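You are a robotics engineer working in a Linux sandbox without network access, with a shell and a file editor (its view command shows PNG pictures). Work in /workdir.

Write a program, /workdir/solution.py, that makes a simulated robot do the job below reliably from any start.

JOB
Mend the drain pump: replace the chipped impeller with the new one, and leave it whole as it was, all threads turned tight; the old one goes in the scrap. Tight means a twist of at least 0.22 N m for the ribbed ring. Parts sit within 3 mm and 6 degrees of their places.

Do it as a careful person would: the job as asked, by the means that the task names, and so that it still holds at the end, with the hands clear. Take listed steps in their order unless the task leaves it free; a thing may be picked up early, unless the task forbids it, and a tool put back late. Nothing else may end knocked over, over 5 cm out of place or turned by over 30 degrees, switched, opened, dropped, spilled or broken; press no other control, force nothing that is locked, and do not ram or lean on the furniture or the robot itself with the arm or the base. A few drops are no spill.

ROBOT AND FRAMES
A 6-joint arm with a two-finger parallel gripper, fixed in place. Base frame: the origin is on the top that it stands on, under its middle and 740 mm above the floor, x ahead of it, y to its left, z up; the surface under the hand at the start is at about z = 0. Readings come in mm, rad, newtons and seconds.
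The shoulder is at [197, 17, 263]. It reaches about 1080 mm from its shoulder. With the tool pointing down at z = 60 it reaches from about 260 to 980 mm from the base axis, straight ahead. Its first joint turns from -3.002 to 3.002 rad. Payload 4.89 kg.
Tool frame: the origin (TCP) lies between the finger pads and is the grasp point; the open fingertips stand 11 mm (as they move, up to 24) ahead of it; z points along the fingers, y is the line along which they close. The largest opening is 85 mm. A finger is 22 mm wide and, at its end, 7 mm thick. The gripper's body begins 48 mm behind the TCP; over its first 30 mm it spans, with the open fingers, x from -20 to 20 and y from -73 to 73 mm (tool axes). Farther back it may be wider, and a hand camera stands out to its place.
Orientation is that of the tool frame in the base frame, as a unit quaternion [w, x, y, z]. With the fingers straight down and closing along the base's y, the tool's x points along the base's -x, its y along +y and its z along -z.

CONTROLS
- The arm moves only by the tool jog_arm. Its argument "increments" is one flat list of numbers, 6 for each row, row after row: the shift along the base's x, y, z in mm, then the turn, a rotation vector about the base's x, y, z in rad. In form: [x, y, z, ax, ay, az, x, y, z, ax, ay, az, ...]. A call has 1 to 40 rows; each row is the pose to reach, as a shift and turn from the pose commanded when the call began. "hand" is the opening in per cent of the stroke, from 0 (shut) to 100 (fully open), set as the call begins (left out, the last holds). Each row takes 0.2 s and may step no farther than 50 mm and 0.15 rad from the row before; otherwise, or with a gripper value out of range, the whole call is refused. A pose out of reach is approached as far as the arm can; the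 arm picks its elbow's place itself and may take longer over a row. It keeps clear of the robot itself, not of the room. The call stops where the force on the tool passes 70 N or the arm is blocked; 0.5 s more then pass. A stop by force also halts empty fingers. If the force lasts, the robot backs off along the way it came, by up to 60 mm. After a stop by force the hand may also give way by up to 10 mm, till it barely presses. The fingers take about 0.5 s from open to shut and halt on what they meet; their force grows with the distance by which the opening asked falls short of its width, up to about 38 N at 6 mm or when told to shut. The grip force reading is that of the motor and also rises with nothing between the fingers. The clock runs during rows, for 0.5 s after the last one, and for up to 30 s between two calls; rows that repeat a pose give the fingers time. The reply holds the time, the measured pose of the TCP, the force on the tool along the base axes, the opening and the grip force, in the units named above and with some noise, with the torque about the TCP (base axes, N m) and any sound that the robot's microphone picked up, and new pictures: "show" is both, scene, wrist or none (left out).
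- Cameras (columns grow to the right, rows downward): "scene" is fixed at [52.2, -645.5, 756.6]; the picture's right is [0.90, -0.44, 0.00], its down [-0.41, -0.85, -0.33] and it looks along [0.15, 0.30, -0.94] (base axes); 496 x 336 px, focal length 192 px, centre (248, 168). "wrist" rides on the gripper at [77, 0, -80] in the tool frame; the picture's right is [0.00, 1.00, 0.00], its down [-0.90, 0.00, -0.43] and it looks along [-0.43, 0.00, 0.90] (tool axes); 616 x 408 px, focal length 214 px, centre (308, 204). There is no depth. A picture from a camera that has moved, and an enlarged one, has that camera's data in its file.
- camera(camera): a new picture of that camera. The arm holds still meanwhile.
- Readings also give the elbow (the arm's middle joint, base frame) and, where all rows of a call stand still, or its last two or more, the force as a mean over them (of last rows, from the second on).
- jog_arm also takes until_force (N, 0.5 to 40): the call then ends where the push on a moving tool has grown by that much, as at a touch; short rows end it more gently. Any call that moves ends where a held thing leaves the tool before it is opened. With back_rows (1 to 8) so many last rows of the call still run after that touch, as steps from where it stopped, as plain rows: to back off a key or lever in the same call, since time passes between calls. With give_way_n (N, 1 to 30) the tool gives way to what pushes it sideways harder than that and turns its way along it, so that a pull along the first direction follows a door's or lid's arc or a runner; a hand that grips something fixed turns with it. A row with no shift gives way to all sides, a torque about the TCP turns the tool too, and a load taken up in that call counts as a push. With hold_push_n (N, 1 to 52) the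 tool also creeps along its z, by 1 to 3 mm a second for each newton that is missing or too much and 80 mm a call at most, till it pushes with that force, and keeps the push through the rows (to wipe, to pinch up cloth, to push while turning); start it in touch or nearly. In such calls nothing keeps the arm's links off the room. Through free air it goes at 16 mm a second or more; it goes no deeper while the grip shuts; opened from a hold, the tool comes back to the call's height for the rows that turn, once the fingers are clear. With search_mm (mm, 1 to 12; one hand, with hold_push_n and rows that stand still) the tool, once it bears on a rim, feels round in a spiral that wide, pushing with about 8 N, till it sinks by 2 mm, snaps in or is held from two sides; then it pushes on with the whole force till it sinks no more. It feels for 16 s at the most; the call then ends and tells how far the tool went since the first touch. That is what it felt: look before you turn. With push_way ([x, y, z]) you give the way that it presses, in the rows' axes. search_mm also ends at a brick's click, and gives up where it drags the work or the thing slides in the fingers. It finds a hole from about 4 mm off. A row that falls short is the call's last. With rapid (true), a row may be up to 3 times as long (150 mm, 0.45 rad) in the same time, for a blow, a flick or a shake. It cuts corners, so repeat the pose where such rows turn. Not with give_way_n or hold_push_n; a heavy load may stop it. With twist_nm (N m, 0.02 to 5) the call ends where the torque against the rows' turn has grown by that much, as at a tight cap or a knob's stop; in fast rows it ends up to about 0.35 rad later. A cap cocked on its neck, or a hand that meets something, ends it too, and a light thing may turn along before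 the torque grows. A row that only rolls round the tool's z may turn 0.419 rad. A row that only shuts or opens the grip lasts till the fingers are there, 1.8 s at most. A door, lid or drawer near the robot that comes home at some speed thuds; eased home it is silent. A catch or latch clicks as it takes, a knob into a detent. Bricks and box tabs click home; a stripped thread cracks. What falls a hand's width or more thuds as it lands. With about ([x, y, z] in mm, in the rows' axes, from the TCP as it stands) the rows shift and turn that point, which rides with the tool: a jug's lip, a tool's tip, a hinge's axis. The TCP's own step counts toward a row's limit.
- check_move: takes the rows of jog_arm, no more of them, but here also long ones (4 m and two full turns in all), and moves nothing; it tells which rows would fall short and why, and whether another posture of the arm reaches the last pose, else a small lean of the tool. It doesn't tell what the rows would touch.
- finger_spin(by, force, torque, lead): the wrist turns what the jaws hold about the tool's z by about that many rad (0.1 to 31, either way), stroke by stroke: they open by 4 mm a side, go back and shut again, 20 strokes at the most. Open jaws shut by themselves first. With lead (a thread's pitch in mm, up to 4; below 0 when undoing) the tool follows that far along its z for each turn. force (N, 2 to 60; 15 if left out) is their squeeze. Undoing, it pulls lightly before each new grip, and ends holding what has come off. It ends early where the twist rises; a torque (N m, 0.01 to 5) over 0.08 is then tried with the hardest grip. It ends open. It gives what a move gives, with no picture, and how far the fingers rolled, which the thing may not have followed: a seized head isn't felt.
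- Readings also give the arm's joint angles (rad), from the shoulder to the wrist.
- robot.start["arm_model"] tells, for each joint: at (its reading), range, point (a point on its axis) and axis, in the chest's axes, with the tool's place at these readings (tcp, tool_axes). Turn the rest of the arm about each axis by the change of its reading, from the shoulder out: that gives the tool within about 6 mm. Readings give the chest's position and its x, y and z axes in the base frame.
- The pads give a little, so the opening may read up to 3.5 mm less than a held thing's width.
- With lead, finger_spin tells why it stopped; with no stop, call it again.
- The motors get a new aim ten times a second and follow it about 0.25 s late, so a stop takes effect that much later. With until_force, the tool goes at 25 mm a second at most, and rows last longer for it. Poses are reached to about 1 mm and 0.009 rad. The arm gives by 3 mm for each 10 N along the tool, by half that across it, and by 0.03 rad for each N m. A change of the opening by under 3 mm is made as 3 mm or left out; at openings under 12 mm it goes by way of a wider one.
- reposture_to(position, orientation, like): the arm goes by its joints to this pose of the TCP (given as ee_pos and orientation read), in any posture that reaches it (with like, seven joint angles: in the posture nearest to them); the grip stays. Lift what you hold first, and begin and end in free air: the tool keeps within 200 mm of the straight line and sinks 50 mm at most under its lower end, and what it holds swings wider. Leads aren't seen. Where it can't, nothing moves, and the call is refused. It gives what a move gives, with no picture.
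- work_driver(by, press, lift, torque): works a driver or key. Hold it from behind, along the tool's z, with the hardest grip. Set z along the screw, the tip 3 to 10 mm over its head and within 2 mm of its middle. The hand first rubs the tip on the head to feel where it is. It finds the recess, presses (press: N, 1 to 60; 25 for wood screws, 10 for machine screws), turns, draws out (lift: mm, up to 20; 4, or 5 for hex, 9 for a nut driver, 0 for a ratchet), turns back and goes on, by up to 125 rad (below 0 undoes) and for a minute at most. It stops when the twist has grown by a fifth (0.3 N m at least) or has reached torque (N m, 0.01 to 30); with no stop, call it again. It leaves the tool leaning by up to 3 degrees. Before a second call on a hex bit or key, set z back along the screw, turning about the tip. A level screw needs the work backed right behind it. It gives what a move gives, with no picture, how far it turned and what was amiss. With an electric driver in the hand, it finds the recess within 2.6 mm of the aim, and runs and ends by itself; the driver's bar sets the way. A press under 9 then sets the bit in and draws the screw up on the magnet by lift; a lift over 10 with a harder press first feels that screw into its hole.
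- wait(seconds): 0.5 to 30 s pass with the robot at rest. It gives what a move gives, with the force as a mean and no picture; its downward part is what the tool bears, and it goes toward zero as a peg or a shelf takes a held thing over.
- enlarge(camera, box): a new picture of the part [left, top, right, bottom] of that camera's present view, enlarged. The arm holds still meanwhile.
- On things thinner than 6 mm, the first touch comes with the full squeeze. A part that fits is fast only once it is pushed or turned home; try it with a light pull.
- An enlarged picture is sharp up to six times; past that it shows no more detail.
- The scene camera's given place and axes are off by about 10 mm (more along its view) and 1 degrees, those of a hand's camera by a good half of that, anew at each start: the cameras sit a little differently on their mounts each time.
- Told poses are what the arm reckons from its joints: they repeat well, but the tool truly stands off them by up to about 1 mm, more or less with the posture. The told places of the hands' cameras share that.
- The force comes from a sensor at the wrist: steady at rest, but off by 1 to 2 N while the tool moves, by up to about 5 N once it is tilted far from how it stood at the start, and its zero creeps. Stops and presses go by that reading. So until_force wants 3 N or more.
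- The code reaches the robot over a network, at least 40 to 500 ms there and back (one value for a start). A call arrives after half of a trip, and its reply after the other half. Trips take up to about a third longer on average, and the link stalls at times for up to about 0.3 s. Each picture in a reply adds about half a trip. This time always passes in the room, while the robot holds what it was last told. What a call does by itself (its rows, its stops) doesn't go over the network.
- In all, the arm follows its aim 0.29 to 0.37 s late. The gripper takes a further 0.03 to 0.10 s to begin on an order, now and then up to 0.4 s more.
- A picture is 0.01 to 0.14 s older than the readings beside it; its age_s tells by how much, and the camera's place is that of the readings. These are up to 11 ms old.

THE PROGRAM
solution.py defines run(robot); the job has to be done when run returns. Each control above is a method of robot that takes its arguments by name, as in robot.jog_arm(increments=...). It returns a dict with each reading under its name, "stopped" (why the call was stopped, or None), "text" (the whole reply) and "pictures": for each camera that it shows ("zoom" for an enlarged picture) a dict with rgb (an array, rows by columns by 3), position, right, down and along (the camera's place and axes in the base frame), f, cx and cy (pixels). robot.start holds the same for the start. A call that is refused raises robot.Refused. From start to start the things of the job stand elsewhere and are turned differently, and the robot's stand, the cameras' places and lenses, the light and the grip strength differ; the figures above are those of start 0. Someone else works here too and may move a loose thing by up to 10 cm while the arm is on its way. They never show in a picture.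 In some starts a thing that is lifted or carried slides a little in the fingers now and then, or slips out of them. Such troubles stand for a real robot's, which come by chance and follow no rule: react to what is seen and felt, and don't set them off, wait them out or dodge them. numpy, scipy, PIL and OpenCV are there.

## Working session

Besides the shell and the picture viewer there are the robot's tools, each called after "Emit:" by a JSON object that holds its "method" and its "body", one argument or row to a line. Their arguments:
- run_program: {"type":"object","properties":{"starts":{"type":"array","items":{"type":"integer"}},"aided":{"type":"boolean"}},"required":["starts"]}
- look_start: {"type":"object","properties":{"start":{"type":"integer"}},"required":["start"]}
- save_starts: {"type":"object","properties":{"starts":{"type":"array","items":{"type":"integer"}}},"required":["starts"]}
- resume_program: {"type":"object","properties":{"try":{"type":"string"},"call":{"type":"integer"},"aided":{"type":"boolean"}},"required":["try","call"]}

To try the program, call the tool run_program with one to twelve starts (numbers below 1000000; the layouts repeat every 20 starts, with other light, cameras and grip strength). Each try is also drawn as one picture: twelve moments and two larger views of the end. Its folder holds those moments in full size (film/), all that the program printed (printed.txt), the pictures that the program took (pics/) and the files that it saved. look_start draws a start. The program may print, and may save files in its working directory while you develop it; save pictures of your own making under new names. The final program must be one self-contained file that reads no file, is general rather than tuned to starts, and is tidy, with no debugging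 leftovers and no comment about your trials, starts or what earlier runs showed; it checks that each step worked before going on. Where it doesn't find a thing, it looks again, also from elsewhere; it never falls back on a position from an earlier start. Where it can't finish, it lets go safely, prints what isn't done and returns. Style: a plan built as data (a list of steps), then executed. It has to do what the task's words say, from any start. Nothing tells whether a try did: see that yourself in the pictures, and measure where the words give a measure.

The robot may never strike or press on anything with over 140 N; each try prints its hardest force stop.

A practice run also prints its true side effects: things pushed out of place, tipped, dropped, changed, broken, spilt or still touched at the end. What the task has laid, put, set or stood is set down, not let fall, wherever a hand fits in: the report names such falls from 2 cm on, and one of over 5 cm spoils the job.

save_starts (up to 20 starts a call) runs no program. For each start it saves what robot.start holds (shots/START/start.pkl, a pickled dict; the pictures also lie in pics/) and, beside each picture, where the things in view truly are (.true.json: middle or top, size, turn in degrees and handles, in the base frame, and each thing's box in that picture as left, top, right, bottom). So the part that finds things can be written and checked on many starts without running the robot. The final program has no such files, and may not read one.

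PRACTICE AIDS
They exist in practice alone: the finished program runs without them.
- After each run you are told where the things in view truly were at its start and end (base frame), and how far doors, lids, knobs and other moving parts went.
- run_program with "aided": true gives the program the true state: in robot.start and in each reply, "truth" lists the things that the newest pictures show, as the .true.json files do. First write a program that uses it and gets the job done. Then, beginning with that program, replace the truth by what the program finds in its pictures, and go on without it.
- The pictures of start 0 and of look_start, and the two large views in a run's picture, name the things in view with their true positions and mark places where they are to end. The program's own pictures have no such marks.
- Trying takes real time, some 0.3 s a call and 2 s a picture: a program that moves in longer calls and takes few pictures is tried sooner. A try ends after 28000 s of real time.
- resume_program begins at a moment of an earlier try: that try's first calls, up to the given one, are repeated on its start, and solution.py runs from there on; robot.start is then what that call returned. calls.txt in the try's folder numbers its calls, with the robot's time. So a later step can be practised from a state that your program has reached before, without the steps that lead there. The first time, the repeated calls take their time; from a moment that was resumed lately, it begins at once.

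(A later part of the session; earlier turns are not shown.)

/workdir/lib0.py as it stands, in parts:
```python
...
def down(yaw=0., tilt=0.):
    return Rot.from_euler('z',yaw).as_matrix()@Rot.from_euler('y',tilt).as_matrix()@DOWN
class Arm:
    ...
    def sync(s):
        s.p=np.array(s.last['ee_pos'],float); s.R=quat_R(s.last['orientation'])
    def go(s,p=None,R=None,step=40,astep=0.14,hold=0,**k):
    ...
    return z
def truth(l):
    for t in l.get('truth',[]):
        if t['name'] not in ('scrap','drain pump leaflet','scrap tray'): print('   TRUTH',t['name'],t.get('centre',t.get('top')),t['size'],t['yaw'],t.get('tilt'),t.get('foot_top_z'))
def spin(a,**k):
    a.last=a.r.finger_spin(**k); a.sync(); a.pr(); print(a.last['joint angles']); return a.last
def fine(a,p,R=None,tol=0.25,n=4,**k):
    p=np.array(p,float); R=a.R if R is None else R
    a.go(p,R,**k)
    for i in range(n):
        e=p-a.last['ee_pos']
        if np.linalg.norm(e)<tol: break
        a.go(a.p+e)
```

```bash
cd /workdir && d=$(ls -d runs/* | tail -1); cut -c1-260 $d/printed.txt | grep -v chipped | head -100; tail -1 $d/calls.txt
```

```text
t 251.9 p [254.6, -600.5, 143.2] yaw 0.3 F [-0.8, 0.2, -0.6] T [-0.03, -0.1, 0.01] gap 13.7 37.8 []
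t 253.1 p [255.3, -599.7, 143.3] yaw 0.2 F [-0.2, -0.3, -0.5] T [0.01, -0.04, 0.01] gap 13.7 37.8 []
t 254.2 p [254.9, -600.4, 143.1] yaw 0.3 F [-1.0, 0.2, -0.1] T [-0.05, -0.12, 0.0] gap 13.7 38.0 []
t 255.4 p [255.5, -599.6, 143.1] yaw 0.3 F [-0.9, 0.1, -0.7] T [-0.03, -0.13, 0.0] gap 13.7 37.5 []
t 256.5 p [254.7, -600.6, 143.0] yaw 0.3 F [-1.2, 0.7, -0.7] T [-0.12, -0.17, 0.01] gap 13.7 37.1 []
t 259.0 p [254.8, -600.5, 137.2] yaw 0.2 F [-1.6, -0.2, -0.4] T [-0.06, -0.22, 0.03] gap 13.7 37.8 ["stopped in row 8: the force on the tool changed by as much as was asked; the commanded pose now lies on the row's line, as far along as the tool got"]
   TRUTH new impeller [255.0, -600.0, 111.0] [32.0, 32.0, 24.0] -140.0 0 [99.0, 123.0]
   TRUTH pump housing [120.0, -479.0, 33.0] [49.0, 49.0, 66.0] -90.0 0 [0.0, 66.0]
   TRUTH ribbed ring [120.0, -600.0, 10.0] [58.0, 58.0, 20.0] -99.0 0 [0.0, 20.0]
t 271.1 p [256.9, -601.6, 130.8] yaw 0.2 F [0.3, 0.2, 0.2] T [-0.07, -0.08, 0.02] gap 13.7 37.4 ['mean force: [-0.78, 0.5, 7.84]', 'the tool went since the first touch: [1.9, -0.8, -5.1]', 'stopped in row 11: it sank and bears again, or is held from two sides;
   TRUTH new impeller [256.0, -600.0, 105.0] [32.0, 32.0, 24.0] -139.0 5 [91.0, 118.0]
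   TRUTH pump housing [120.0, -479.0, 33.0] [49.0, 49.0, 66.0] -90.0 0 [0.0, 66.0]
   TRUTH ribbed ring [120.0, -600.0, 10.0] [58.0, 58.0, 20.0] -99.0 0 [0.0, 20.0]
time: 271.1
ee_pos: [256.9, -601.6, 130.8]
orientation: [-0.019, -0.002, 1.0, 0.011]
force: [0.3, 0.2, 0.2]
mean force: [-0.78, 0.5, 7.84]
torque: [-0.07, -0.08, 0.02]
finger_gap: 13.7
gripper_force: 37.4
joint angles: [-1.454, 0.555, 0.0, 1.702, 2.231, 1.606, -1.456]
elbow: [92.9, -222.0, 623.9]
joints allow a turn about the tool's z of: [4.363, -1.571]
the tool went since the first touch: [1.9, -0.8, -5.1]
chest position: [0.0, 0.1, 263.0]
chest axes: [[1.0, 0.0, 0.0], [0.0, 1.0, 0.0], [0.0, 0.0, 1.0]]
stopped in row 11: it sank and bears again, or is held from two sides; the commanded pose is now the measured one
t 274.4 p [256.4, -601.8, 128.8] yaw 0.1 F [-2.2, 9.5, 29.7] T [0.29, -0.07, 0.01] gap 13.7 37.4 ['mean force: [-0.61, 7.69, 25.77]']
   TRUTH new impeller [255.0, -600.0, 103.0] [32.0, 32.0, 24.0] -138.0 5 [89.0, 116.0]
   TRUTH pump housing [120.0, -479.0, 33.0] [49.0, 49.0, 66.0] -90.0 0 [0.0, 66.0]
   TRUTH ribbed ring [120.0, -600.0, 10.0] [58.0, 58.0, 20.0] -99.0 0 [0.0, 20.0]
t 276.7 p [256.4, -601.7, 128.5] yaw 0.1 F [-0.3, -0.3, -0.3] T [0.02, -0.06, 0.03] gap 33.5 0.1 ['mean force: [-0.18, -0.02, 0.03]']
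t 277.9 p [254.8, -599.8, 146.6] yaw 0.1 F [-1.2, 0.2, -1.1] T [-0.08, -0.16, -0.01] gap 33.5 0.1 []
   TRUTH new impeller [255.0, -600.0, 102.0] [32.0, 32.0, 24.0] -138.0 4 [89.0, 116.0]
   TRUTH pump housing [120.0, -479.0, 33.0] [49.0, 49.0, 66.0] -90.0 0 [0.0, 66.0]
   TRUTH ribbed ring [120.0, -600.0, 10.0] [58.0, 58.0, 20.0] -99.0 0 [0.0, 20.0]
imp (408, 616, 3) {'position': array([ 177.6, -600.5,  227.5]), 'right': array([-8.0e-04,  1.0e+00, -2.1e-03]), 'down': array([0.9032, 0.0016, 0.4292]), 'along': array([ 0.4292, -0.0016, -0.9032]), 'f': 1037.7, 'cx': 305.6, 'cy': 116.6, 'age_s': 0.047}
t 280.9 p [120.2, -478.5, 146.4] yaw 0.1 F [-0.4, -0.1, -0.7] T [0.0, -0.07, 0.01] gap 68.8 0.1 []
t 282.4 p [119.9, -478.8, 28.8] yaw 0.1 F [-1.0, 0.1, 1.0] T [-0.04, -0.14, 0.03] gap 68.8 0.0 []
t 283.6 p [120.0, -478.3, 42.0] yaw 0.1 F [-0.6, -0.4, -1.1] T [0.05, -0.1, 0.01] gap 68.8 0.1 []
t 284.7 p [119.3, -479.4, 41.9] yaw 0.1 F [0.0, -0.1, -1.2] T [-0.01, 0.0, 0.0] gap 68.8 0.1 []
t 285.9 p [120.9, -479.1, 42.1] yaw 0.1 F [-0.4, -0.3, -0.6] T [0.03, -0.07, -0.01] gap 68.8 0.0 []
t 287.0 p [119.4, -479.5, 42.1] yaw 0.1 F [-0.5, 0.2, -0.7] T [-0.04, -0.07, 0.0] gap 68.8 0.1 []
t 289.6 p [119.4, -479.5, 42.2] yaw 0.1 F [-0.7, 0.1, -0.9] T [0.0, -0.08, 0.0] gap 42.0 37.5 ['mean force: [-0.72, 0.1, -0.63]']
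   TRUTH new impeller [255.0, -600.0, 102.0] [32.0, 32.0, 24.0] -138.0 4 [89.0, 116.0]
   TRUTH pump housing [120.0, -479.0, 33.0] [49.0, 49.0, 66.0] -90.0 0 [0.0, 66.0]
   TRUTH ribbed ring [120.0, -600.0, 10.0] [58.0, 58.0, 20.0] -99.0 0 [0.0, 20.0]
t 291.5 p [120.0, -478.7, 177.3] yaw 0.1 F [-0.9, -0.3, -1.1] T [0.02, -0.14, 0.0] gap 42.0 37.3 []
t 293.4 p [255.1, -599.7, 176.7] yaw 0.1 F [-1.1, -0.6, -0.6] T [0.04, -0.17, -0.01] gap 42.0 37.3 []
t 294.6 p [255.2, -599.5, 143.0] yaw 0.1 F [-0.6, -0.2, -1.1] T [0.01, -0.12, 0.03] gap 42.0 37.7 []
t 295.9 p [254.6, -600.1, 155.1] yaw 0.1 F [-0.4, -0.3, -0.8] T [0.03, -0.07, 0.0] gap 42.0 38.0 []
t 297.1 p [254.6, -600.4, 156.4] yaw 0.1 F [-0.6, -0.6, -1.2] T [0.05, -0.1, -0.02] gap 42.0 37.4 []
t 298.2 p [255.0, -599.3, 156.2] yaw 0.1 F [-0.5, -0.2, -1.3] T [-0.02, -0.09, 0.0] gap 42.0 37.7 []
t 299.4 p [255.4, -600.5, 155.9] yaw 0.1 F [-0.4, 0.1, -1.0] T [-0.04, -0.06, 0.0] gap 42.0 37.2 []
   TRUTH new impeller [255.0, -600.0, 102.0] [32.0, 32.0, 24.0] -138.0 4 [89.0, 116.0]
   TRUTH pump housing [256.0, -600.0, 146.0] [49.0, 49.0, 66.0] -90.0 0 [113.0, 179.0]
   TRUTH ribbed ring [120.0, -600.0, 10.0] [58.0, 58.0, 20.0] -99.0 0 [0.0, 20.0]
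t 303.9 p [255.0, -600.7, 124.6] yaw 0.1 F [-0.7, 0.8, 0.5] T [-0.15, -0.04, 0.02] gap 42.0 37.5 ["stopped in row 18: the force on the tool changed by as much as was asked; the commanded pose now lies on the row's line, as far along as the tool got"]
   TRUTH new impeller [255.0, -600.0, 102.0] [32.0, 32.0, 24.0] -138.0 4 [89.0, 116.0]
   TRUTH pump housing [256.0, -600.0, 115.0] [49.0, 49.0, 66.0] -90.0 0 [82.0, 148.0]
   TRUTH ribbed ring [120.0, -600.0, 10.0] [58.0, 58.0, 20.0] -99.0 0 [0.0, 20.0]
t 306.4 p [255.0, -600.8, 124.5] yaw 0.1 F [-2.2, 0.6, 9.0] T [-0.03, -0.05, 0.02] gap 42.0 37.0 ['mean force: [-1.71, 1.5, 8.84]']
   TRUTH new impeller [255.0, -600.0, 102.0] [32.0, 32.0, 24.0] -138.0 4 [89.0, 116.0]
   TRUTH pump housing [256.0, -600.0, 115.0] [49.0, 49.0, 66.0] -90.0 0 [82.0, 148.0]
   TRUTH ribbed ring [120.0, -600.0, 10.0] [58.0, 58.0, 20.0] -99.0 0 [0.0, 20.0]
t 308.7 p [255.0, -600.7, 124.5] yaw 0.1 F [-0.7, 0.2, -0.1] T [-0.04, -0.09, 0.0] gap 68.0 0.0 ['mean force: [-0.74, 0.25, 0.16]']
t 310.1 p [255.4, -599.5, 195.2] yaw 0.1 F [-1.1, -0.3, 0.5] T [0.03, -0.17, 0.0] gap 68.0 0.0 []
   TRUTH new impeller [255.0, -600.0, 102.0] [32.0, 32.0, 24.0] -138.0 4 [89.0, 116.0]
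   TRUTH pump housing [257.0, -601.0, 114.0] [49.0, 49.0, 66.0] -90.0 4 [79.0, 150.0]
   TRUTH ribbed ring [120.0, -600.0, 10.0] [58.0, 58.0, 20.0] -99.0 0 [0.0, 20.0]
t 312.0 p [120.6, -599.7, 195.4] yaw 0.1 F [-0.6, -0.6, -0.2] T [0.1, -0.09, -0.01] gap 76.8 0.0 []
t 313.9 p [120.6, -599.7, 28.8] yaw 0.1 F [-0.8, 0.0, 0.8] T [-0.05, -0.13, 0.01] gap 76.8 0.1 []
t 315.1 p [120.1, -600.6, 32.8] yaw 0.1 F [0.0, 0.1, -0.7] T [-0.03, 0.01, 0.0] gap 76.8 0.0 []
t 316.2 p [119.6, -599.5, 33.0] yaw 0.1 F [0.1, 0.2, -1.0] T [-0.06, 0.0, 0.0] gap 76.8 0.1 []
t 317.4 p [119.7, -599.5, 32.9] yaw 0.1 F [-0.1, 0.8, -0.8] T [-0.14, -0.02, 0.0] gap 76.8 0.0 []
t 318.5 p [120.7, -599.8, 32.8] yaw 0.1 F [0.3, 0.4, -0.9] T [-0.09, 0.03, 0.0] gap 76.8 0.1 []
t 320.9 p [120.4, -600.5, 33.9] yaw 0.1 F [-1.5, 1.7, 3.0] T [-0.18, -0.13, -0.01] gap 57.2 37.7 ['mean force: [-0.67, 0.64, 1.61]']
   TRUTH new impeller [255.0, -600.0, 102.0] [32.0, 32.0, 24.0] -138.0 4 [89.0, 116.0]
   TRUTH ribbed ring [121.0, -600.0, 10.0] [58.0, 58.0, 20.0] -100.0 0 [0.0, 20.0]
t 322.8 p [120.7, -599.4, 185.5] yaw 0.1 F [-0.9, -0.2, -0.3] T [0.01, -0.16, -0.01] gap 57.2 37.7 []
t 324.6 p [256.3, -599.4, 185.2] yaw 0.1 F [-0.9, 0.6, -0.4] T [-0.12, -0.16, 0.01] gap 57.2 37.3 []
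t 325.7 p [255.5, -599.7, 155.5] yaw 0.1 F [-1.0, 0.5, -0.4] T [-0.08, -0.17, 0.04] gap 57.2 37.9 []
t 327.0 p [254.7, -599.8, 159.9] yaw 0.1 F [-0.7, -0.3, -0.6] T [0.01, -0.13, -0.01] gap 57.2 37.6 []
t 328.2 p [255.4, -600.1, 160.0] yaw 0.1 F [-1.0, 0.1, -0.2] T [-0.05, -0.15, -0.02] gap 57.2 38.1 []
t 329.3 p [255.4, -600.1, 160.0] yaw 0.1 F [-1.2, 0.4, -0.2] T [-0.09, -0.18, -0.01] gap 57.2 37.2 []
t 330.5 p [254.6, -599.8, 160.0] yaw 0.1 F [-0.8, 0.1, -0.3] T [-0.03, -0.12, 0.0] gap 57.2 37.8 []
   TRUTH new impeller [255.0, -600.0, 102.0] [32.0, 32.0, 24.0] -138.0 4 [89.0, 116.0]
   TRUTH pump housing [257.0, -601.0, 114.0] [49.0, 49.0, 66.0] -90.0 4 [79.0, 150.0]
   TRUTH ribbed ring [254.0, -599.0, 136.0] [58.0, 58.0, 20.0] -100.0 0 [126.0, 146.0]
t 332.4 p [254.7, -600.4, 154.0] yaw 0.1 F [-0.9, -0.3, 0.4] T [-0.08, -0.14, -0.01] gap 57.2 38.0 ["stopped in row 6: the force on the tool changed by as much as was asked; the commanded pose now lies on the row's line, as far along as the tool got"]
   TRUTH new impeller [255.0, -600.0, 102.0] [32.0, 32.0, 24.0] -138.0 4 [89.0, 116.0]
   TRUTH pump housing [257.0, -601.0, 114.0] [49.0, 49.0, 66.0] -91.0 5 [79.0, 150.0]
   TRUTH ribbed ring [255.0, -600.0, 130.0] [58.0, 58.0, 20.0] -100.0 0 [120.0, 140.0]
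154 332.4 s jog_arm
```

```bash
cd /workdir && python3 - <<'E'
s=open('lib0.py').read()
s=s.replace("def truth(l):","def truth(l,only=None):").replace("if t['name'] not in","if (only is None or only in t['name']) and t['name'] not in").replace("x[:150]","x[:60]").replace("a.go(a.p+e)","a.go(a.p+e*0.5)")
open('lib0.py','w').write(s)
E
cat lib0.py > solution.py; cat >> solution.py <<'E'
def run(robot):
    a=Arm(robot)
    for off in ([3,0],[2,0],[1.4,0],[0,1.5],[0,-2]):
        print('OFF',off)
        a.go([255+off[0],-600+off[1],143],down(0))
        a.go(a.p+[0,0,-14],step=0.7,until_force=4); z=a.p[2]
        a.go(a.p+[0,0,-2],step=0.7,hold=2,show='wrist');truth(a.last,'new')
        a.go(a.p+[0,0,10],step=2)
    a.go([255,-600,146],down(0))
    fine(a,[255,-600,143],down(0),show='wrist');truth(a.last,'new')
    a.go(a.p+[0,0,-14],step=1,until_force=4,show='wrist');truth(a.last,'new')
    for i in range(12):
        a.go(a.p+[0,0,-2.5],step=1,hold=2)
        if a.last['force'][2]>40: break
    a.go(show='wrist');truth(a.last,'new')
E
```

```text
(no output)
```

Emit:
{"method": "resume_program", "body": {
  "try": "006_start0",
  "call": 109,
  "aided": true
}}

```text
start 0: the program ran to its end; ended at 326 s after 40 calls; force stops 0; side effects: dp impeller is still touched; picture: runs/008_start0/film.png
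truly, at the start (base frame, mm): new impeller middle [295.0, -825.0, 12.0], turned -141.0 degrees; pump housing middle [255.0, -600.0, 111.0], turned -90.0 degrees; ribbed ring middle [255.0, -600.0, 76.0], turned -90.0 degrees; scrap top [161.0, -838.0, 4.0], turned -97.0 degrees; drain pump leaflet middle [516.0, -635.0, 133.0], turned -78.0 degrees
truly, at the end (base frame, mm): new impeller middle [255.0, -600.0, 96.0], turned -140.0 degrees; pump housing middle [120.0, -479.0, 33.0], turned -90.0 degrees; ribbed ring middle [120.0, -600.0, 10.0], turned -99.0 degrees; chipped impeller middle [161.0, -838.0, 16.0], turned -90.0 degrees; scrap top [161.0, -838.0, 4.0], turned -97.0 degrees; drain pump leaflet middle [516.0, -635.0, 133.0], turned -78.0 degrees; scrap tray middle [161.0, -838.0, 13.0], turned -97.0 degrees
 -0.07, -0.01] gap 13.7 37.9 []
t 295.9 p [254.9, -599.8, 143.5] yaw -0.2 F [-0.2, -0.8, -0.6] T [0.09, -0.06, 0.0] gap 13.7 37.9 []
t 297.1 p [254.9, -599.7, 142.6] yaw -0.2 F [-0.2, -0.2, -0.2] T [0.03, -0.04, 0.0] gap 13.7 37.7 []
t 298.2 p [254.9, -599.7, 142.6] yaw -0.2 F [-0.3, 0.0, -0.6] T [0.0, -0.05, 0.01] gap 13.7 37.7 []
   TRUTH new impeller [255.0, -599.0, 116.0] [32.0, 32.0, 24.0] -140.0 1 [104.0, 128.0]
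t 300.8 p [255.1, -600.5, 137.3] yaw -0.2 F [-0.8, -0.9, 0.0] T [0.0, -0.13, 0.01] gap 13.7 37.8 ['stopped in row 9: the force on the tool changed by as much a']
   TRUTH new impeller [255.0, -600.0, 111.0] [32.0, 32.0, 24.0] -140.0 1 [99.0, 123.0]
t 302.9 p [255.1, -600.6, 137.3] yaw -0.2 F [-1.4, 1.0, 4.6] T [0.04, -0.16, 0.01] gap 13.7 37.7 ['mean force: [-1.27, 0.94, 4.67]']
t 304.8 p [255.1, -600.6, 135.9] yaw -0.2 F [-0.8, 1.9, 6.4] T [0.0, -0.08, 0.01] gap 13.7 38.1 ['mean force: [-0.97, 1.17, 6.29]']
t 306.8 p [255.2, -600.7, 135.4] yaw -0.3 F [-1.8, 0.8, 10.3] T [0.03, -0.03, 0.01] gap 13.7 37.2 ['mean force: [-1.85, 1.17, 10.47]']
t 308.8 p [255.3, -601.0, 133.3] yaw -0.3 F [-2.3, 2.3, 13.0] T [-0.01, -0.04, 0.03] gap 13.7 37.7 ['mean force: [-2.37, 2.06, 12.72]']
t 310.7 p [255.3, -601.0, 133.2] yaw -0.3 F [-2.6, 3.6, 17.0] T [0.06, -0.05, 0.04] gap 13.7 37.5 ['mean force: [-2.51, 3.43, 17.06]']
t 312.7 p [255.5, -601.0, 131.5] yaw -0.3 F [-2.9, 4.2, 20.9] T [0.2, -0.05, 0.02] gap 13.7 37.7 ['mean force: [-2.84, 4.32, 20.72]']
t 314.7 p [255.1, -601.0, 131.0] yaw -0.3 F [-3.1, 5.4, 23.3] T [0.17, -0.05, 0.01] gap 13.7 37.8 ['mean force: [-2.98, 5.2, 23.34]']
t 316.6 p [255.1, -601.1, 128.6] yaw -0.2 F [-2.8, 5.0, 23.6] T [0.13, -0.04, 0.02] gap 13.7 37.7 ['mean force: [-2.93, 4.89, 23.9]']
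t 318.6 p [255.1, -601.0, 126.0] yaw -0.3 F [-2.4, 3.9, 23.8] T [0.2, 0.03, 0.03] gap 13.7 38.0 ['mean force: [-2.55, 4.04, 23.64]']
t 320.5 p [255.2, -601.0, 123.1] yaw -0.3 F [-3.0, 4.2, 23.9] T [0.14, -0.06, 0.04] gap 13.7 37.7 ['mean force: [-3.04, 4.18, 24.03]']
t 322.5 p [255.1, -601.0, 122.7] yaw -0.3 F [-3.6, 5.2, 27.9] T [0.2, -0.12, 0.03] gap 13.7 38.0 ['mean force: [-3.51, 5.27, 27.74]']
t 324.4 p [255.0, -600.9, 121.1] yaw -0.3 F [-3.0, 6.2, 31.0] T [0.29, -0.07, -0.03] gap 13.7 38.0 ['mean force: [-3.0, 6.33, 31.24]']
t 325.6 p [255.0, -600.9, 121.1] yaw -0.3 F [-3.3, 6.4, 31.0] T [0.27, -0.1, -0.03] gap 13.7 37.4 ['mean force: [-3.0, 6.37, 31.2]']
   TRUTH new impeller [255.0, -600.0, 96.0] [32.0, 32.0, 24.0] -140.0 0 [84.0, 108.0]
```

```bash
cd /workdir && d=$(ls -d runs/* | tail -1); cut -c1-260 $d/printed.txt | head -36; tail -1 $d/calls.txt
```

```text
OFF [3, 0]
t 251.9 p [257.5, -599.8, 143.6] yaw 0.2 F [-1.0, -0.1, -0.8] T [-0.01, -0.13, 0.01] gap 13.7 37.0 []
t 254.7 p [257.6, -599.5, 139.5] yaw 0.3 F [-0.5, -0.5, -0.3] T [0.03, -0.09, 0.01] gap 13.7 37.7 ['stopped in row 10: the force on the tool changed by as much ']
t 256.6 p [257.6, -599.6, 139.5] yaw 0.2 F [-0.8, 0.7, 4.5] T [0.07, -0.12, 0.0] gap 13.7 37.8 ['mean force: [-0.63, 0.85, 4.59]']
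   TRUTH new impeller [258.0, -599.0, 113.0] [32.0, 32.0, 24.0] -140.0 1 [101.0, 125.0]
t 258.7 p [257.7, -599.6, 147.3] yaw 0.2 F [-0.8, 0.7, -0.8] T [-0.12, -0.12, 0.0] gap 13.7 37.7 []
OFF [2, 0]
t 259.9 p [257.3, -600.7, 143.2] yaw -0.2 F [-0.1, 0.2, -0.4] T [-0.05, -0.03, 0.01] gap 13.7 37.1 []
t 262.5 p [257.3, -600.5, 139.4] yaw -0.3 F [-0.4, -0.2, 0.4] T [0.0, -0.06, 0.04] gap 13.7 37.8 ['stopped in row 9: the force on the tool changed by as much a']
t 264.5 p [257.4, -600.6, 139.4] yaw -0.3 F [-0.8, 1.1, 4.8] T [0.02, -0.1, 0.03] gap 13.7 38.0 ['mean force: [-0.78, 1.23, 4.65]']
   TRUTH new impeller [257.0, -600.0, 113.0] [32.0, 32.0, 24.0] -140.0 1 [101.0, 125.0]
t 266.6 p [257.4, -600.5, 147.5] yaw -0.2 F [-0.2, 0.2, -0.2] T [-0.07, -0.03, -0.01] gap 13.7 37.9 []
OFF [1.4, 0]
t 267.7 p [256.5, -600.2, 142.8] yaw 0.3 F [-0.5, 0.3, 0.0] T [-0.05, -0.07, 0.02] gap 13.7 37.6 []
t 270.8 p [255.5, -600.5, 138.0] yaw 0.3 F [-2.4, 0.1, -0.1] T [-0.09, -0.14, 0.02] gap 13.7 37.7 ['stopped in row 11: the force on the tool changed by as much ']
t 272.8 p [255.7, -600.6, 138.2] yaw 0.2 F [-3.1, 0.4, 3.4] T [0.03, -0.04, 0.02] gap 13.7 37.9 ['mean force: [-2.87, 0.13, 3.15]']
   TRUTH new impeller [256.0, -600.0, 112.0] [32.0, 32.0, 24.0] -140.0 0 [100.0, 124.0]
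t 274.9 p [256.4, -600.1, 146.6] yaw 0.2 F [-0.3, 0.3, -0.5] T [-0.06, -0.07, -0.01] gap 13.7 38.0 []
OFF [0, 1.5]
t 276.0 p [255.7, -598.6, 143.3] yaw -0.2 F [-1.1, -0.4, 0.2] T [0.02, -0.17, 0.02] gap 13.7 37.7 []
t 278.8 p [256.0, -598.3, 139.5] yaw -0.2 F [-1.0, 0.0, 0.2] T [-0.07, -0.15, 0.01] gap 13.7 38.4 ['stopped in row 10: the force on the tool changed by as much ']
t 280.8 p [256.1, -598.4, 139.5] yaw -0.2 F [-0.8, 1.6, 4.9] T [-0.09, -0.09, 0.0] gap 13.7 38.3 ['mean force: [-1.0, 1.36, 4.92]']
   TRUTH new impeller [256.0, -598.0, 113.0] [32.0, 32.0, 24.0] -140.0 1 [101.0, 125.0]
t 282.8 p [256.2, -598.6, 147.2] yaw -0.2 F [-0.8, -0.2, -0.4] T [-0.01, -0.11, 0.01] gap 13.7 38.0 []
OFF [0, -2]
t 284.0 p [255.0, -601.5, 142.8] yaw 0.3 F [-0.6, -0.1, -0.7] T [-0.04, -0.09, 0.03] gap 13.7 37.3 []
t 287.1 p [254.8, -601.1, 137.2] yaw 0.3 F [-0.8, -0.3, -0.7] T [0.06, -0.12, 0.02] gap 13.7 38.0 ['stopped in row 12: the force on the tool changed by as much ']
t 289.1 p [254.8, -601.2, 137.2] yaw 0.2 F [-0.1, 3.0, 1.9] T [0.15, -0.19, 0.02] gap 13.7 37.5 ['mean force: [0.28, 3.06, 2.09]']
   TRUTH new impeller [255.0, -600.0, 111.0] [32.0, 32.0, 24.0] -139.0 0 [99.0, 123.0]
t 291.2 p [254.8, -602.1, 145.9] yaw 0.3 F [-1.3, -0.1, -1.0] T [-0.01, -0.2, 0.01] gap 13.7 37.8 []
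t 292.3 p [255.5, -601.2, 146.7] yaw -0.3 F [-1.3, -0.8, 0.1] T [0.1, -0.22, 0.0] gap 13.7 37.7 []
t 293.5 p [255.5, -601.2, 143.6] yaw -0.2 F [-0.2, -0.3, -0.5] T [0.01, -0.03, 0.0] gap 13.7 37.8 []
t 294.8 p [254.6, -600.1, 143.5] yaw -0.3 F [-0.4, -0.9, -0.8] T [0.12, -0.07, -0.01] gap 13.7 37.9 []
t 295.9 p [254.9, -599.8, 143.5] yaw -0.2 F [-0.2, -0.8, -0.6] T [0.09, -0.06, 0.0] gap 13.7 37.9 []
t 297.1 p [254.9, -599.7, 142.6] yaw -0.2 F [-0.2, -0.2, -0.2] T [0.03, -0.04, 0.0] gap 13.7 37.7 []
t 298.2 p [254.9, -599.7, 142.6] yaw -0.2 F [-0.3, 0.0, -0.6] T [0.0, -0.05, 0.01] gap 13.7 37.7 []
149 325.6 s jog_arm
```

```bash
cd /workdir && cat lib0.py > solution.py; cat >> solution.py <<'E'
def run(robot):
    a=Arm(robot)
    a.go(a.p+[0,0,13],step=3); a.sync()
    a.go(hand=40,hold=2)
    a.go([255,-600,170],down(0),show='wrist');truth(a.last,'new')
    a.go([120,-479,170],down(0),hand=80)
    a.go([120,-479,42],down(0))
    a.go(hand=0,hold=4,show='wrist');truth(a.last,'hous')
    a.go([120,-479,190],down(0))
    a.go([255,-600,190],down(0))
    a.go([255,-600,156],down(0),show='wrist');truth(a.last,'hous')
    for off in ([0,0],[1,0],[2,0],[-2,0],[0,1],[0,2],[0,-2],[3,0],[0,0]):
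        print('OFF',off)
        a.go([255+off[0],-600+off[1],140],down(0))
        a.go(a.p+[0,0,-24],step=1.5,until_force=4)
        a.go(a.p+[0,0,-3],step=0.7,hold=2,show='wrist');truth(a.last,'hous')
        a.go(a.p+[0,0,10],step=2); a.sync()
    a.go([255,-600,130],down(0))
    a.go(a.p+[0,0,-24],step=1.5,until_force=6)
    a.go(hand=80,hold=2)
    a.go([255,-600,200],down(0),show='wrist');truth(a.last,'hous')
    a.go([120,-600,200],down(0),hand=90)
    a.go([120,-600,33],down(0))
    a.go(hand=0,hold=4,show='wrist');truth(a.last,'ring')
    a.go([120,-600,190],down(0))
    a.go([255,-600,190],down(0))
    a.go([255,-600,160],down(0),show='wrist');truth(a.last,'ring')
    for off in ([1,0],[2,0],[-2,0],[0,1],[0,2],[0,-2],[3,0],[0,0]):
        print('OFF',off)
        a.go([255+off[0],-600+off[1],150],down(0))
        a.go(a.p+[0,0,-20],step=1.5,until_force=4,show='wrist');truth(a.last,'ring');truth(a.last,'hous')
        a.go(a.p+[0,0,10],step=2); a.sync()
    a.go(a.p+[0,0,-45],step=2,until_force=4,show='wrist');truth(a.last,'ring')
E
```

```text
(no output)
```

Emit:
{"method": "resume_program", "body": {
  "try": "008_start0",
  "call": 149,
  "aided": true
}}

```text
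start 0: the program ran to its end; ended at 505 s after 80 calls; force stops 0; side effects: dp ring is still touched; picture: runs/009_start0/film.png
truly, at the start (base frame, mm): new impeller middle [295.0, -825.0, 12.0], turned -141.0 degrees; pump housing middle [255.0, -600.0, 111.0], turned -90.0 degrees; ribbed ring middle [255.0, -600.0, 76.0], turned -90.0 degrees; scrap top [161.0, -838.0, 4.0], turned -97.0 degrees; drain pump leaflet middle [516.0, -635.0, 133.0], turned -78.0 degrees
truly, at the end (base frame, mm): pump housing middle [255.0, -599.0, 111.0], turned -90.0 degrees; ribbed ring middle [255.0, -600.0, 82.0], turned -99.0 degrees; chipped impeller middle [161.0, -838.0, 16.0], turned -90.0 degrees; scrap top [161.0, -838.0, 4.0], turned -97.0 degrees; drain pump leaflet middle [516.0, -635.0, 133.0], turned -78.0 degrees; scrap tray middle [161.0, -838.0, 13.0], turned -97.0 degrees
 -90.0 0 [78.0, 144.0]
t 472.0 p [255.4, -598.7, 140.5] yaw 0.0 F [-0.2, 0.2, -0.8] T [-0.04, -0.05, -0.03] gap 57.2 37.4 []
OFF [0, 2]
t 473.2 p [254.5, -598.1, 149.6] yaw 0.0 F [-0.9, 0.1, -0.6] T [-0.04, -0.11, -0.02] gap 57.2 37.7 []
t 477.2 p [254.7, -598.8, 131.7] yaw 0.0 F [-0.5, -1.1, -0.7] T [-0.04, -0.1, 0.02] gap 57.2 37.5 ['stopped in row 14: the force on the tool changed by as much ']
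   TRUTH ribbed ring [255.0, -598.0, 108.0] [58.0, 58.0, 20.0] -99.0 0 [97.0, 118.0]
   TRUTH pump housing [255.0, -599.0, 111.0] [49.0, 49.0, 66.0] -90.0 0 [78.0, 144.0]
t 479.3 p [255.0, -598.9, 141.7] yaw 0.0 F [-0.3, -0.6, -1.1] T [0.07, -0.08, -0.03] gap 57.2 38.0 []
OFF [0, -2]
t 480.5 p [255.0, -601.0, 150.4] yaw 0.0 F [-0.4, 0.1, -1.0] T [-0.04, -0.06, -0.03] gap 57.2 37.4 []
t 484.3 p [254.9, -601.4, 132.1] yaw 0.0 F [-0.2, -0.3, -0.8] T [0.05, -0.03, 0.0] gap 57.2 37.8 ['stopped in row 14: the force on the tool changed by as much ']
   TRUTH ribbed ring [255.0, -601.0, 108.0] [58.0, 58.0, 20.0] -99.0 0 [97.0, 118.0]
   TRUTH pump housing [255.0, -599.0, 111.0] [49.0, 49.0, 66.0] -90.0 0 [78.0, 144.0]
t 486.5 p [255.0, -601.6, 142.5] yaw 0.0 F [0.0, 0.2, -1.3] T [-0.05, -0.03, -0.02] gap 57.2 37.6 []
OFF [3, 0]
t 487.6 p [257.8, -599.8, 149.7] yaw 0.0 F [-0.9, -0.8, -1.1] T [0.1, -0.15, -0.04] gap 57.2 37.5 []
t 491.3 p [257.8, -599.8, 133.3] yaw 0.0 F [-0.8, 0.6, 0.2] T [-0.06, -0.12, 0.01] gap 57.2 38.0 ['stopped in row 14: the force on the tool changed by as much ']
   TRUTH ribbed ring [258.0, -599.0, 109.0] [58.0, 58.0, 20.0] -99.0 0 [99.0, 119.0]
   TRUTH pump housing [255.0, -600.0, 111.0] [49.0, 49.0, 66.0] -90.0 0 [78.0, 144.0]
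t 493.4 p [257.9, -599.7, 143.2] yaw 0.0 F [-0.1, 0.8, -1.9] T [-0.12, -0.06, -0.04] gap 57.2 37.3 []
OFF [0, 0]
t 494.5 p [255.4, -599.8, 150.2] yaw 0.0 F [-1.1, 0.2, -1.0] T [-0.05, -0.18, -0.02] gap 57.2 37.7 []
t 498.3 p [254.5, -599.8, 130.3] yaw 0.0 F [-0.1, 0.3, -0.9] T [-0.05, -0.05, 0.0] gap 57.2 38.1 []
   TRUTH ribbed ring [255.0, -599.0, 106.0] [58.0, 58.0, 20.0] -99.0 0 [96.0, 116.0]
   TRUTH pump housing [255.0, -599.0, 111.0] [49.0, 49.0, 66.0] -90.0 0 [78.0, 144.0]
t 500.4 p [255.1, -600.2, 139.9] yaw 0.0 F [-0.6, 0.4, -0.3] T [-0.08, -0.09, -0.04] gap 57.2 37.2 []
t 505.2 p [254.8, -600.9, 106.5] yaw 0.0 F [-0.6, -0.1, 0.6] T [-0.11, -0.05, 0.0] gap 57.2 37.2 ['stopped in row 20: the force on the tool changed by as much ']
   TRUTH ribbed ring [255.0, -600.0, 82.0] [58.0, 58.0, 20.0] -99.0 0 [72.0, 92.0]
```

```bash
cd /workdir && d=$(ls -d runs/* | tail -1); cut -c1-160 $d/printed.txt | sed 's/ T \[[^]]*\]//' | head -112; tail -1 $d/calls.txt
```

```text
t 327.7 p [255.2, -601.0, 120.8] yaw -0.3 F [-1.5, -3.7, -0.4] gap 13.7 38.2 []
t 329.5 p [255.6, -599.8, 120.6] yaw -0.3 F [-0.2, 0.3, -0.9] gap 33.5 0.0 ['mean force: [-0.49, -0.57, -0.54]']
t 330.8 p [255.0, -599.1, 169.6] yaw 0.1 F [-1.3, 0.3, -0.5] gap 33.5 0.1 []
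   TRUTH new impeller [255.0, -600.0, 96.0] [32.0, 32.0, 24.0] -140.0 0 [84.0, 108.0]
t 332.9 p [120.2, -478.5, 169.5] yaw 0.1 F [-1.0, 0.2, 0.2] gap 68.8 0.0 []
t 334.7 p [120.0, -477.4, 41.7] yaw 0.1 F [-0.3, 0.1, 0.4] gap 68.8 0.0 []
t 337.2 p [120.0, -477.4, 41.8] yaw 0.1 F [-0.6, -0.7, 0.7] gap 42.0 37.4 ['mean force: [-0.29, -0.38, 0.46]']
   TRUTH pump housing [120.0, -477.0, 33.0] [49.0, 49.0, 66.0] -90.0 0 [0.0, 66.0]
t 339.1 p [120.7, -477.6, 190.0] yaw 0.1 F [-0.9, 0.0, -0.7] gap 42.0 37.3 []
t 341.1 p [255.5, -599.2, 189.9] yaw 0.1 F [-0.6, -0.2, 0.1] gap 42.0 37.6 []
t 342.3 p [255.7, -599.0, 155.3] yaw 0.1 F [-1.0, 0.4, -0.6] gap 42.0 37.4 []
   TRUTH pump housing [256.0, -598.0, 146.0] [49.0, 49.0, 66.0] -90.0 0 [113.0, 179.0]
OFF [0, 0]
t 343.6 p [254.7, -599.4, 139.8] yaw 0.1 F [-1.1, 0.4, -0.4] gap 42.0 37.1 []
t 347.6 p [255.0, -600.1, 120.3] yaw 0.1 F [-0.5, -0.4, 1.2] gap 42.0 37.4 ['stopped in row 16: the force on the tool changed by as much 
t 349.9 p [255.0, -600.3, 120.2] yaw 0.1 F [-1.0, -1.8, 6.4] gap 42.0 37.6 ['mean force: [-1.89, -1.52, 6.83]']
   TRUTH pump housing [255.0, -599.0, 111.0] [49.0, 49.0, 66.0] -90.0 0 [78.0, 144.0]
t 352.0 p [255.4, -599.0, 126.7] yaw 0.1 F [-0.6, -0.2, -0.6] gap 42.0 37.8 []
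OFF [1, 0]
t 353.1 p [255.9, -600.3, 140.6] yaw 0.1 F [-1.0, 0.0, -0.6] gap 42.0 37.3 []
t 357.2 p [255.6, -600.4, 120.3] yaw 0.1 F [-1.1, -0.1, 0.6] gap 42.0 37.4 ['stopped in row 16: the force on the tool changed by as much ']
t 359.6 p [255.5, -600.6, 120.2] yaw 0.1 F [-1.8, 0.7, 7.6] gap 42.0 37.4 ['mean force: [-1.56, 0.88, 7.37]']
   TRUTH pump housing [256.0, -600.0, 111.0] [49.0, 49.0, 66.0] -90.0 0 [78.0, 144.0]
t 361.6 p [255.5, -600.3, 127.1] yaw 0.1 F [-0.9, -0.6, -0.4] gap 42.0 37.9 []
OFF [2, 0]
t 362.8 p [257.0, -599.6, 139.8] yaw 0.1 F [-0.9, 0.0, -1.2] gap 42.0 38.0 []
t 366.2 p [256.8, -599.8, 125.2] yaw 0.1 F [-2.5, -1.1, 0.2] gap 42.0 37.6 ['stopped in row 13: the force on the tool changed by as much '
t 368.6 p [256.3, -600.6, 124.5] yaw 0.1 F [-4.9, -0.5, 4.1] gap 42.0 37.1 ['mean force: [-4.76, -0.29, 4.05]']
   TRUTH pump housing [257.0, -600.0, 115.0] [49.0, 49.0, 66.0] -90.0 1 [82.0, 149.0]
t 370.7 p [257.1, -599.9, 131.7] yaw 0.1 F [-0.4, -0.4, -1.9] gap 42.0 38.1 []
OFF [-2, 0]
t 371.8 p [252.9, -600.2, 140.5] yaw -0.3 F [-1.6, 0.1, -1.1] gap 42.0 38.2 []
t 375.3 p [254.1, -600.4, 123.4] yaw -0.3 F [2.2, -2.5, -1.8] gap 42.0 37.8 ['stopped in row 14: the force on the tool changed by as much '
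t 377.7 p [254.1, -600.3, 122.1] yaw -0.3 F [1.7, -1.8, 0.2] gap 42.0 38.0 ['mean force: [1.68, -2.03, 0.11]']
   TRUTH pump housing [255.0, -599.0, 113.0] [49.0, 49.0, 66.0] -90.0 0 [80.0, 146.0]
t 379.8 p [252.7, -599.7, 131.0] yaw -0.3 F [-0.4, 0.5, -0.8] gap 42.0 37.2 []
OFF [0, 1]
t 381.0 p [255.0, -599.5, 140.6] yaw 0.1 F [-1.0, 0.0, -1.1] gap 42.0 37.4 []
t 385.1 p [254.8, -599.9, 120.2] yaw 0.1 F [-0.2, -0.1, 0.1] gap 42.0 37.7 ['stopped in row 16: the force on the tool changed by as much ']
t 387.4 p [254.8, -599.8, 120.2] yaw 0.1 F [-2.0, -1.0, 5.6] gap 42.0 37.4 ['mean force: [-1.93, -1.08, 5.65]']
   TRUTH pump housing [255.0, -599.0, 111.0] [49.0, 49.0, 66.0] -90.0 0 [78.0, 144.0]
t 389.5 p [255.3, -599.0, 127.4] yaw 0.1 F [-1.0, 0.1, -1.4] gap 42.0 37.6 []
OFF [0, 2]
t 390.7 p [254.9, -598.4, 140.0] yaw 0.1 F [-0.3, 0.0, -1.0] gap 42.0 37.2 []
t 394.2 p [255.3, -599.4, 124.6] yaw 0.0 F [-1.5, -2.5, 1.0] gap 42.0 37.8 ['stopped in row 13: the force on the tool changed by as much 
t 396.5 p [255.0, -599.8, 124.1] yaw 0.0 F [-1.3, -2.2, 5.3] gap 42.0 37.6 ['mean force: [-1.03, -2.1, 4.98]']
   TRUTH pump housing [255.0, -599.0, 115.0] [49.0, 49.0, 66.0] -90.0 1 [82.0, 148.0]
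t 398.6 p [255.0, -598.3, 131.3] yaw 0.0 F [-0.4, -0.7, -1.1] gap 42.0 37.8 []
OFF [0, -2]
t 399.7 p [255.3, -601.9, 140.3] yaw 0.0 F [-0.6, 0.6, -1.3] gap 42.0 37.5 []
t 403.1 p [255.0, -601.3, 123.9] yaw 0.0 F [-1.3, 0.6, -0.8] gap 42.0 37.8 ['stopped in row 13: the force on the tool changed by as much '
t 405.5 p [255.0, -601.3, 122.1] yaw 0.0 F [-1.3, 1.8, -0.4] gap 42.0 37.2 ['mean force: [-1.32, 1.56, -0.48]']
   TRUTH pump housing [255.0, -601.0, 113.0] [49.0, 49.0, 66.0] -90.0 0 [80.0, 146.0]
t 407.6 p [255.2, -602.4, 131.5] yaw 0.0 F [-1.0, -0.4, -0.9] gap 42.0 37.9 []
OFF [3, 0]
t 408.8 p [257.7, -599.5, 140.1] yaw 0.0 F [-1.6, 0.1, -0.7] gap 42.0 37.9 []
t 411.7 p [257.1, -599.6, 128.3] yaw 0.0 F [-2.4, -0.7, -2.1] gap 42.0 37.6 ['stopped in row 10: the force on the tool changed by as much 
t 414.1 p [257.1, -599.6, 125.6] yaw 0.0 F [-2.8, -2.3, -0.1] gap 42.0 37.6 ['mean force: [-2.94, -2.45, -0.1]']
   TRUTH pump housing [257.0, -599.0, 116.0] [49.0, 49.0, 66.0] -90.0 1 [83.0, 150.0]
t 416.1 p [257.4, -599.8, 135.1] yaw 0.0 F [-3.0, -1.8, -2.0] gap 42.0 38.0 []
OFF [0, 0]
t 417.3 p [255.2, -599.9, 140.3] yaw 0.1 F [0.1, 0.4, -0.9] gap 42.0 37.9 []
t 420.8 p [255.3, -600.4, 123.6] yaw 0.0 F [-1.4, -0.2, 0.4] gap 42.0 37.9 ['stopped in row 14: the force on the tool changed by as much
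t 423.2 p [255.1, -600.2, 121.5] yaw 0.0 F [-0.6, -0.8, 0.4] gap 42.0 37.8 ['mean force: [-0.79, -0.9, 0.36]']
   TRUTH pump housing [256.0, -599.0, 113.0] [49.0, 49.0, 66.0] -90.0 0 [80.0, 146.0]
t 425.3 p [255.2, -599.8, 131.3] yaw 0.0 F [-1.3, -0.6, -1.0] gap 42.0 38.0 []
t 426.5 p [255.3, -599.6, 129.9] yaw 0.0 F [-0.4, -0.2, -1.0] gap 42.0 37.5 []
t 429.3 p [255.3, -600.2, 120.1] yaw 0.0 F [-1.0, 0.5, 0.3] gap 42.0 37.1 ['stopped in row 10: the force on the tool changed by as much '
t 431.0 p [255.3, -600.2, 120.1] yaw 0.0 F [-0.8, 0.5, -0.7] gap 68.0 0.0 ['mean force: [-0.7, 0.54, -0.27]']
t 432.4 p [255.3, -600.2, 200.0] yaw 0.0 F [-1.0, 0.1, -1.2] gap 68.0 0.1 []
   TRUTH pump housing [256.0, -599.0, 111.0] [49.0, 49.0, 66.0] -90.0 0 [78.0, 144.0]
t 434.3 p [119.9, -600.3, 200.1] yaw 0.0 F [-1.2, 0.2, -0.4] gap 76.8 0.0 []
t 436.2 p [120.3, -600.6, 33.6] yaw 0.0 F [-0.6, 0.1, 0.5] gap 76.8 0.1 []
t 438.6 p [120.2, -600.3, 34.0] yaw 0.0 F [-0.6, 1.0, 2.8] gap 57.2 37.0 ['mean force: [-0.71, 0.6, 2.8]']
   TRUTH ribbed ring [120.0, -599.0, 10.0] [58.0, 58.0, 20.0] -99.0 0 [0.0, 20.0]
t 440.5 p [120.2, -599.6, 190.0] yaw 0.0 F [-0.1, 0.6, -0.7] gap 57.2 37.1 []
t 442.2 p [255.6, -599.3, 190.1] yaw 0.0 F [-0.7, -0.2, -0.4] gap 57.2 37.7 []
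t 443.4 p [255.0, -600.0, 159.5] yaw 0.0 F [0.1, -0.1, -0.4] gap 57.2 38.0 []
   TRUTH ribbed ring [255.0, -599.0, 135.0] [58.0, 58.0, 20.0] -99.0 0 [125.0, 146.0]
OFF [1, 0]
t 444.7 p [256.2, -599.7, 150.6] yaw 0.0 F [-0.6, 0.9, -1.0] gap 57.2 37.4 []
t 448.5 p [255.5, -599.3, 130.1] yaw 0.0 F [-0.7, 0.0, 0.1] gap 57.2 37.3 []
   TRUTH ribbed ring [256.0, -599.0, 106.0] [58.0, 58.0, 20.0] -99.0 0 [96.0, 116.0]
   TRUTH pump housing [255.0, -599.0, 111.0] [49.0, 49.0, 66.0] -90.0 0 [78.0, 144.0]
t 450.7 p [256.2, -599.9, 139.7] yaw 0.0 F [-0.7, -0.6, -1.3] gap 57.2 37.6 []
OFF [2, 0]
t 451.9 p [256.9, -600.0, 150.1] yaw 0.0 F [-0.6, 0.4, -1.2] gap 57.2 37.4 []
t 455.7 p [256.9, -600.4, 132.0] yaw 0.0 F [-1.3, -0.6, 1.9] gap 57.2 37.1 []
   TRUTH ribbed ring [257.0, -600.0, 108.0] [58.0, 58.0, 20.0] -99.0 0 [98.0, 118.0]
   TRUTH pump housing [256.0, -600.0, 111.0] [49.0, 49.0, 66.0] -90.0 0 [78.0, 144.0]
t 457.8 p [256.8, -599.8, 140.1] yaw 0.0 F [-0.2, 0.2, -1.1] gap 57.2 38.0 []
OFF [-2, 0]
t 458.9 p [253.1, -600.0, 150.1] yaw 0.0 F [-0.9, 0.0, -0.2] gap 57.2 37.4 []
t 462.9 p [253.7, -600.5, 132.1] yaw 0.0 F [-1.5, 0.2, -0.6] gap 57.2 37.6 ['stopped in row 14: the force on the tool changed by as much
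   TRUTH ribbed ring [254.0, -600.0, 108.0] [58.0, 58.0, 20.0] -99.0 0 [98.0, 118.0]
   TRUTH pump housing [255.0, -600.0, 111.0] [49.0, 49.0, 66.0] -90.0 0 [78.0, 144.0]
t 465.0 p [252.7, -600.2, 142.1] yaw 0.0 F [-0.6, -0.3, -1.6] gap 57.2 37.7 []
OFF [0, 1]
t 466.2 p [255.3, -599.3, 150.1] yaw 0.0 F [-0.3, 0.3, -1.6] gap 57.2 37.5 []
t 469.9 p [255.2, -599.7, 131.0] yaw 0.0 F [-0.4, -0.8, -0.9] gap 57.2 37.0 []
   TRUTH ribbed ring [255.0, -599.0, 107.0] [58.0, 58.0, 20.0] -99.0 1 [96.0, 117.0]
   TRUTH pump housing [255.0, -599.0, 111.0] [49.0, 49.0, 66.0] -90.0 0 [78.0, 144.0]
t 472.0 p [255.4, -598.7, 140.5] yaw 0.0 F [-0.2, 0.2, -0.8] gap 57.2 37.4 []
OFF [0, 2]
t 473.2 p [254.5, -598.1, 149.6] yaw 0.0 F [-0.9, 0.1, -0.6] gap 57.2 37.7 []
t 477.2 p [254.7, -598.8, 131.7] yaw 0.0 F [-0.5, -1.1, -0.7] gap 57.2 37.5 ['stopped in row 14: the force on the tool changed by as much 
   TRUTH ribbed ring [255.0, -598.0, 108.0] [58.0, 58.0, 20.0] -99.0 0 [97.0, 118.0]
   TRUTH pump housing [255.0, -599.0, 111.0] [49.0, 49.0, 66.0] -90.0 0 [78.0, 144.0]
t 479.3 p [255.0, -598.9, 141.7] yaw 0.0 F [-0.3, -0.6, -1.1] gap 57.2 38.0 []
OFF [0, -2]
t 480.5 p [255.0, -601.0, 150.4] yaw 0.0 F [-0.4, 0.1, -1.0] gap 57.2 37.4 []
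t 484.3 p [254.9, -601.4, 132.1] yaw 0.0 F [-0.2, -0.3, -0.8] gap 57.2 37.8 ['stopped in row 14: the force on the tool changed by as much '
229 505.2 s jog_arm
```

```bash
cd /workdir && ls runs && cat lib0.py > solution.py; cat >> solution.py <<'E'
def run(robot):
    a=Arm(robot)
    for i in range(4):
        spin(a,by=6.283,force=30,lead=3,torque=0.35)
        print(a.last['text'])
        a.go(show='wrist'); truth(a.last,'ring'); truth(a.last,'hous')
        if i>=2: break
E
```

```text
002_start0
003_start0
004_start0
005_start0
006_start0
007_start0
008_start0
009_start0
```

Emit:
{"method": "resume_program", "body": {
  "try": "009_start0",
  "call": 229,
  "aided": true
}}

```text
start 0: the program ran to its end; ended at 571 s after 6 calls; force stops 0; side effects: none; picture: runs/010_start0/film.png
truly, at the start (base frame, mm): new impeller middle [295.0, -825.0, 12.0], turned -141.0 degrees; pump housing middle [255.0, -600.0, 111.0], turned -90.0 degrees; ribbed ring middle [255.0, -600.0, 76.0], turned -90.0 degrees; scrap top [161.0, -838.0, 4.0], turned -97.0 degrees; drain pump leaflet middle [516.0, -635.0, 133.0], turned -78.0 degrees
truly, at the end (base frame, mm): pump housing middle [255.0, -599.0, 111.0], turned -90.0 degrees; ribbed ring middle [255.0, -600.0, 76.0], turned -106.0 degrees; chipped impeller middle [161.0, -838.0, 16.0], turned -90.0 degrees; scrap top [161.0, -838.0, 4.0], turned -97.0 degrees; drain pump leaflet middle [516.0, -635.0, 133.0], turned -78.0 degrees; scrap tray middle [161.0, -838.0, 13.0], turned -97.0 degrees
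1.663]
elbow: [90.1, -232.9, 617.1]
chest position: [0.0, 0.1, 263.0]
chest axes: [[1.0, 0.0, 0.0], [0.0, 1.0, 0.0], [0.0, 0.0, 1.0]]
fingers rolled: 6.283
strokes: 3
t 526.4 p [254.6, -600.9, 103.7] yaw -179.8 F [-0.5, 0.7, -0.5] T [-0.11, -0.08, -0.02] gap 71.2 0.0 ['mean force: [-0.58, 0.33, -0.7]']
   TRUTH ribbed ring [255.0, -600.0, 79.0] [58.0, 58.0, 20.0] -99.0 0 [69.0, 89.0]
   TRUTH pump housing [255.0, -599.0, 111.0] [49.0, 49.0, 66.0] -90.0 0 [78.0, 144.0]
t 555.4 p [254.4, -600.6, 101.6] yaw -179.7 F [0.3, 1.4, 0.1] T [-0.22, 0.01, -0.01] gap 71.2 0.0 ['mean force: [0.21, 1.28, 0.0]', 'fingers rolled: 6.283', 'strokes: 3']
[-1.473, 0.586, 0.0, 1.758, 2.349, 1.569, 1.665]
time: 555.4
ee_pos: [254.4, -600.6, 101.6]
orientation: [0.002, 1.0, 0.003, 0.001]
force: [0.3, 1.4, 0.1]
mean force: [0.21, 1.28, 0.0]
torque: [-0.22, 0.01, -0.01]
finger_gap: 71.2
gripper_force: 0.0
joint angles: [-1.473, 0.586, 0.0, 1.758, 2.349, 1.569, 1.665]
elbow: [90.0, -234.2, 617.0]
chest position: [0.0, 0.1, 263.0]
chest axes: [[1.0, 0.0, 0.0], [0.0, 1.0, 0.0], [0.0, 0.0, 1.0]]
fingers rolled: 6.283
strokes: 3
t 556.6 p [254.4, -600.6, 101.5] yaw -179.7 F [0.2, 1.4, 0.4] T [-0.23, 0.0, -0.01] gap 71.2 0.0 ['mean force: [0.29, 1.28, 0.02]']
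   TRUTH ribbed ring [255.0, -600.0, 76.0] [58.0, 58.0, 20.0] -100.0 0 [66.0, 86.0]
   TRUTH pump housing [255.0, -599.0, 111.0] [49.0, 49.0, 66.0] -90.0 0 [78.0, 144.0]
t 569.6 p [254.3, -600.6, 101.7] yaw 176.0 F [-1.1, -0.3, -1.0] T [0.02, -0.18, 0.0] gap 71.2 0.0 ['mean force: [-0.97, 0.08, -1.02]', 'fingers rolled: 0.0', 'strokes: 2', 'stopped: the twist at the wrist rose to the torque asked for']
[-1.473, 0.586, 0.0, 1.758, 2.349, 1.569, 1.738]
time: 569.6
ee_pos: [254.3, -600.6, 101.7]
orientation: [0.002, 0.999, -0.035, 0.002]
force: [-1.1, -0.3, -1.0]
mean force: [-0.97, 0.08, -1.02]
torque: [0.02, -0.18, 0.0]
finger_gap: 71.2
gripper_force: 0.0
joint angles: [-1.473, 0.586, 0.0, 1.758, 2.349, 1.569, 1.738]
elbow: [90.1, -233.0, 617.0]
chest position: [0.0, 0.1, 263.0]
chest axes: [[1.0, 0.0, 0.0], [0.0, 1.0, 0.0], [0.0, 0.0, 1.0]]
fingers rolled: 0.0
strokes: 2
stopped: the twist at the wrist rose to the torque asked for
t 570.7 p [254.3, -600.6, 101.7] yaw 176.0 F [-1.0, 0.0, -1.2] T [-0.03, -0.16, 0.0] gap 71.2 0.0 ['mean force: [-1.03, -0.13, -1.11]']
   TRUTH ribbed ring [255.0, -600.0, 76.0] [58.0, 58.0, 20.0] -106.0 0 [66.0, 86.0]
   TRUTH pump housing [255.0, -599.0, 111.0] [49.0, 49.0, 66.0] -90.0 0 [78.0, 144.0]
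```

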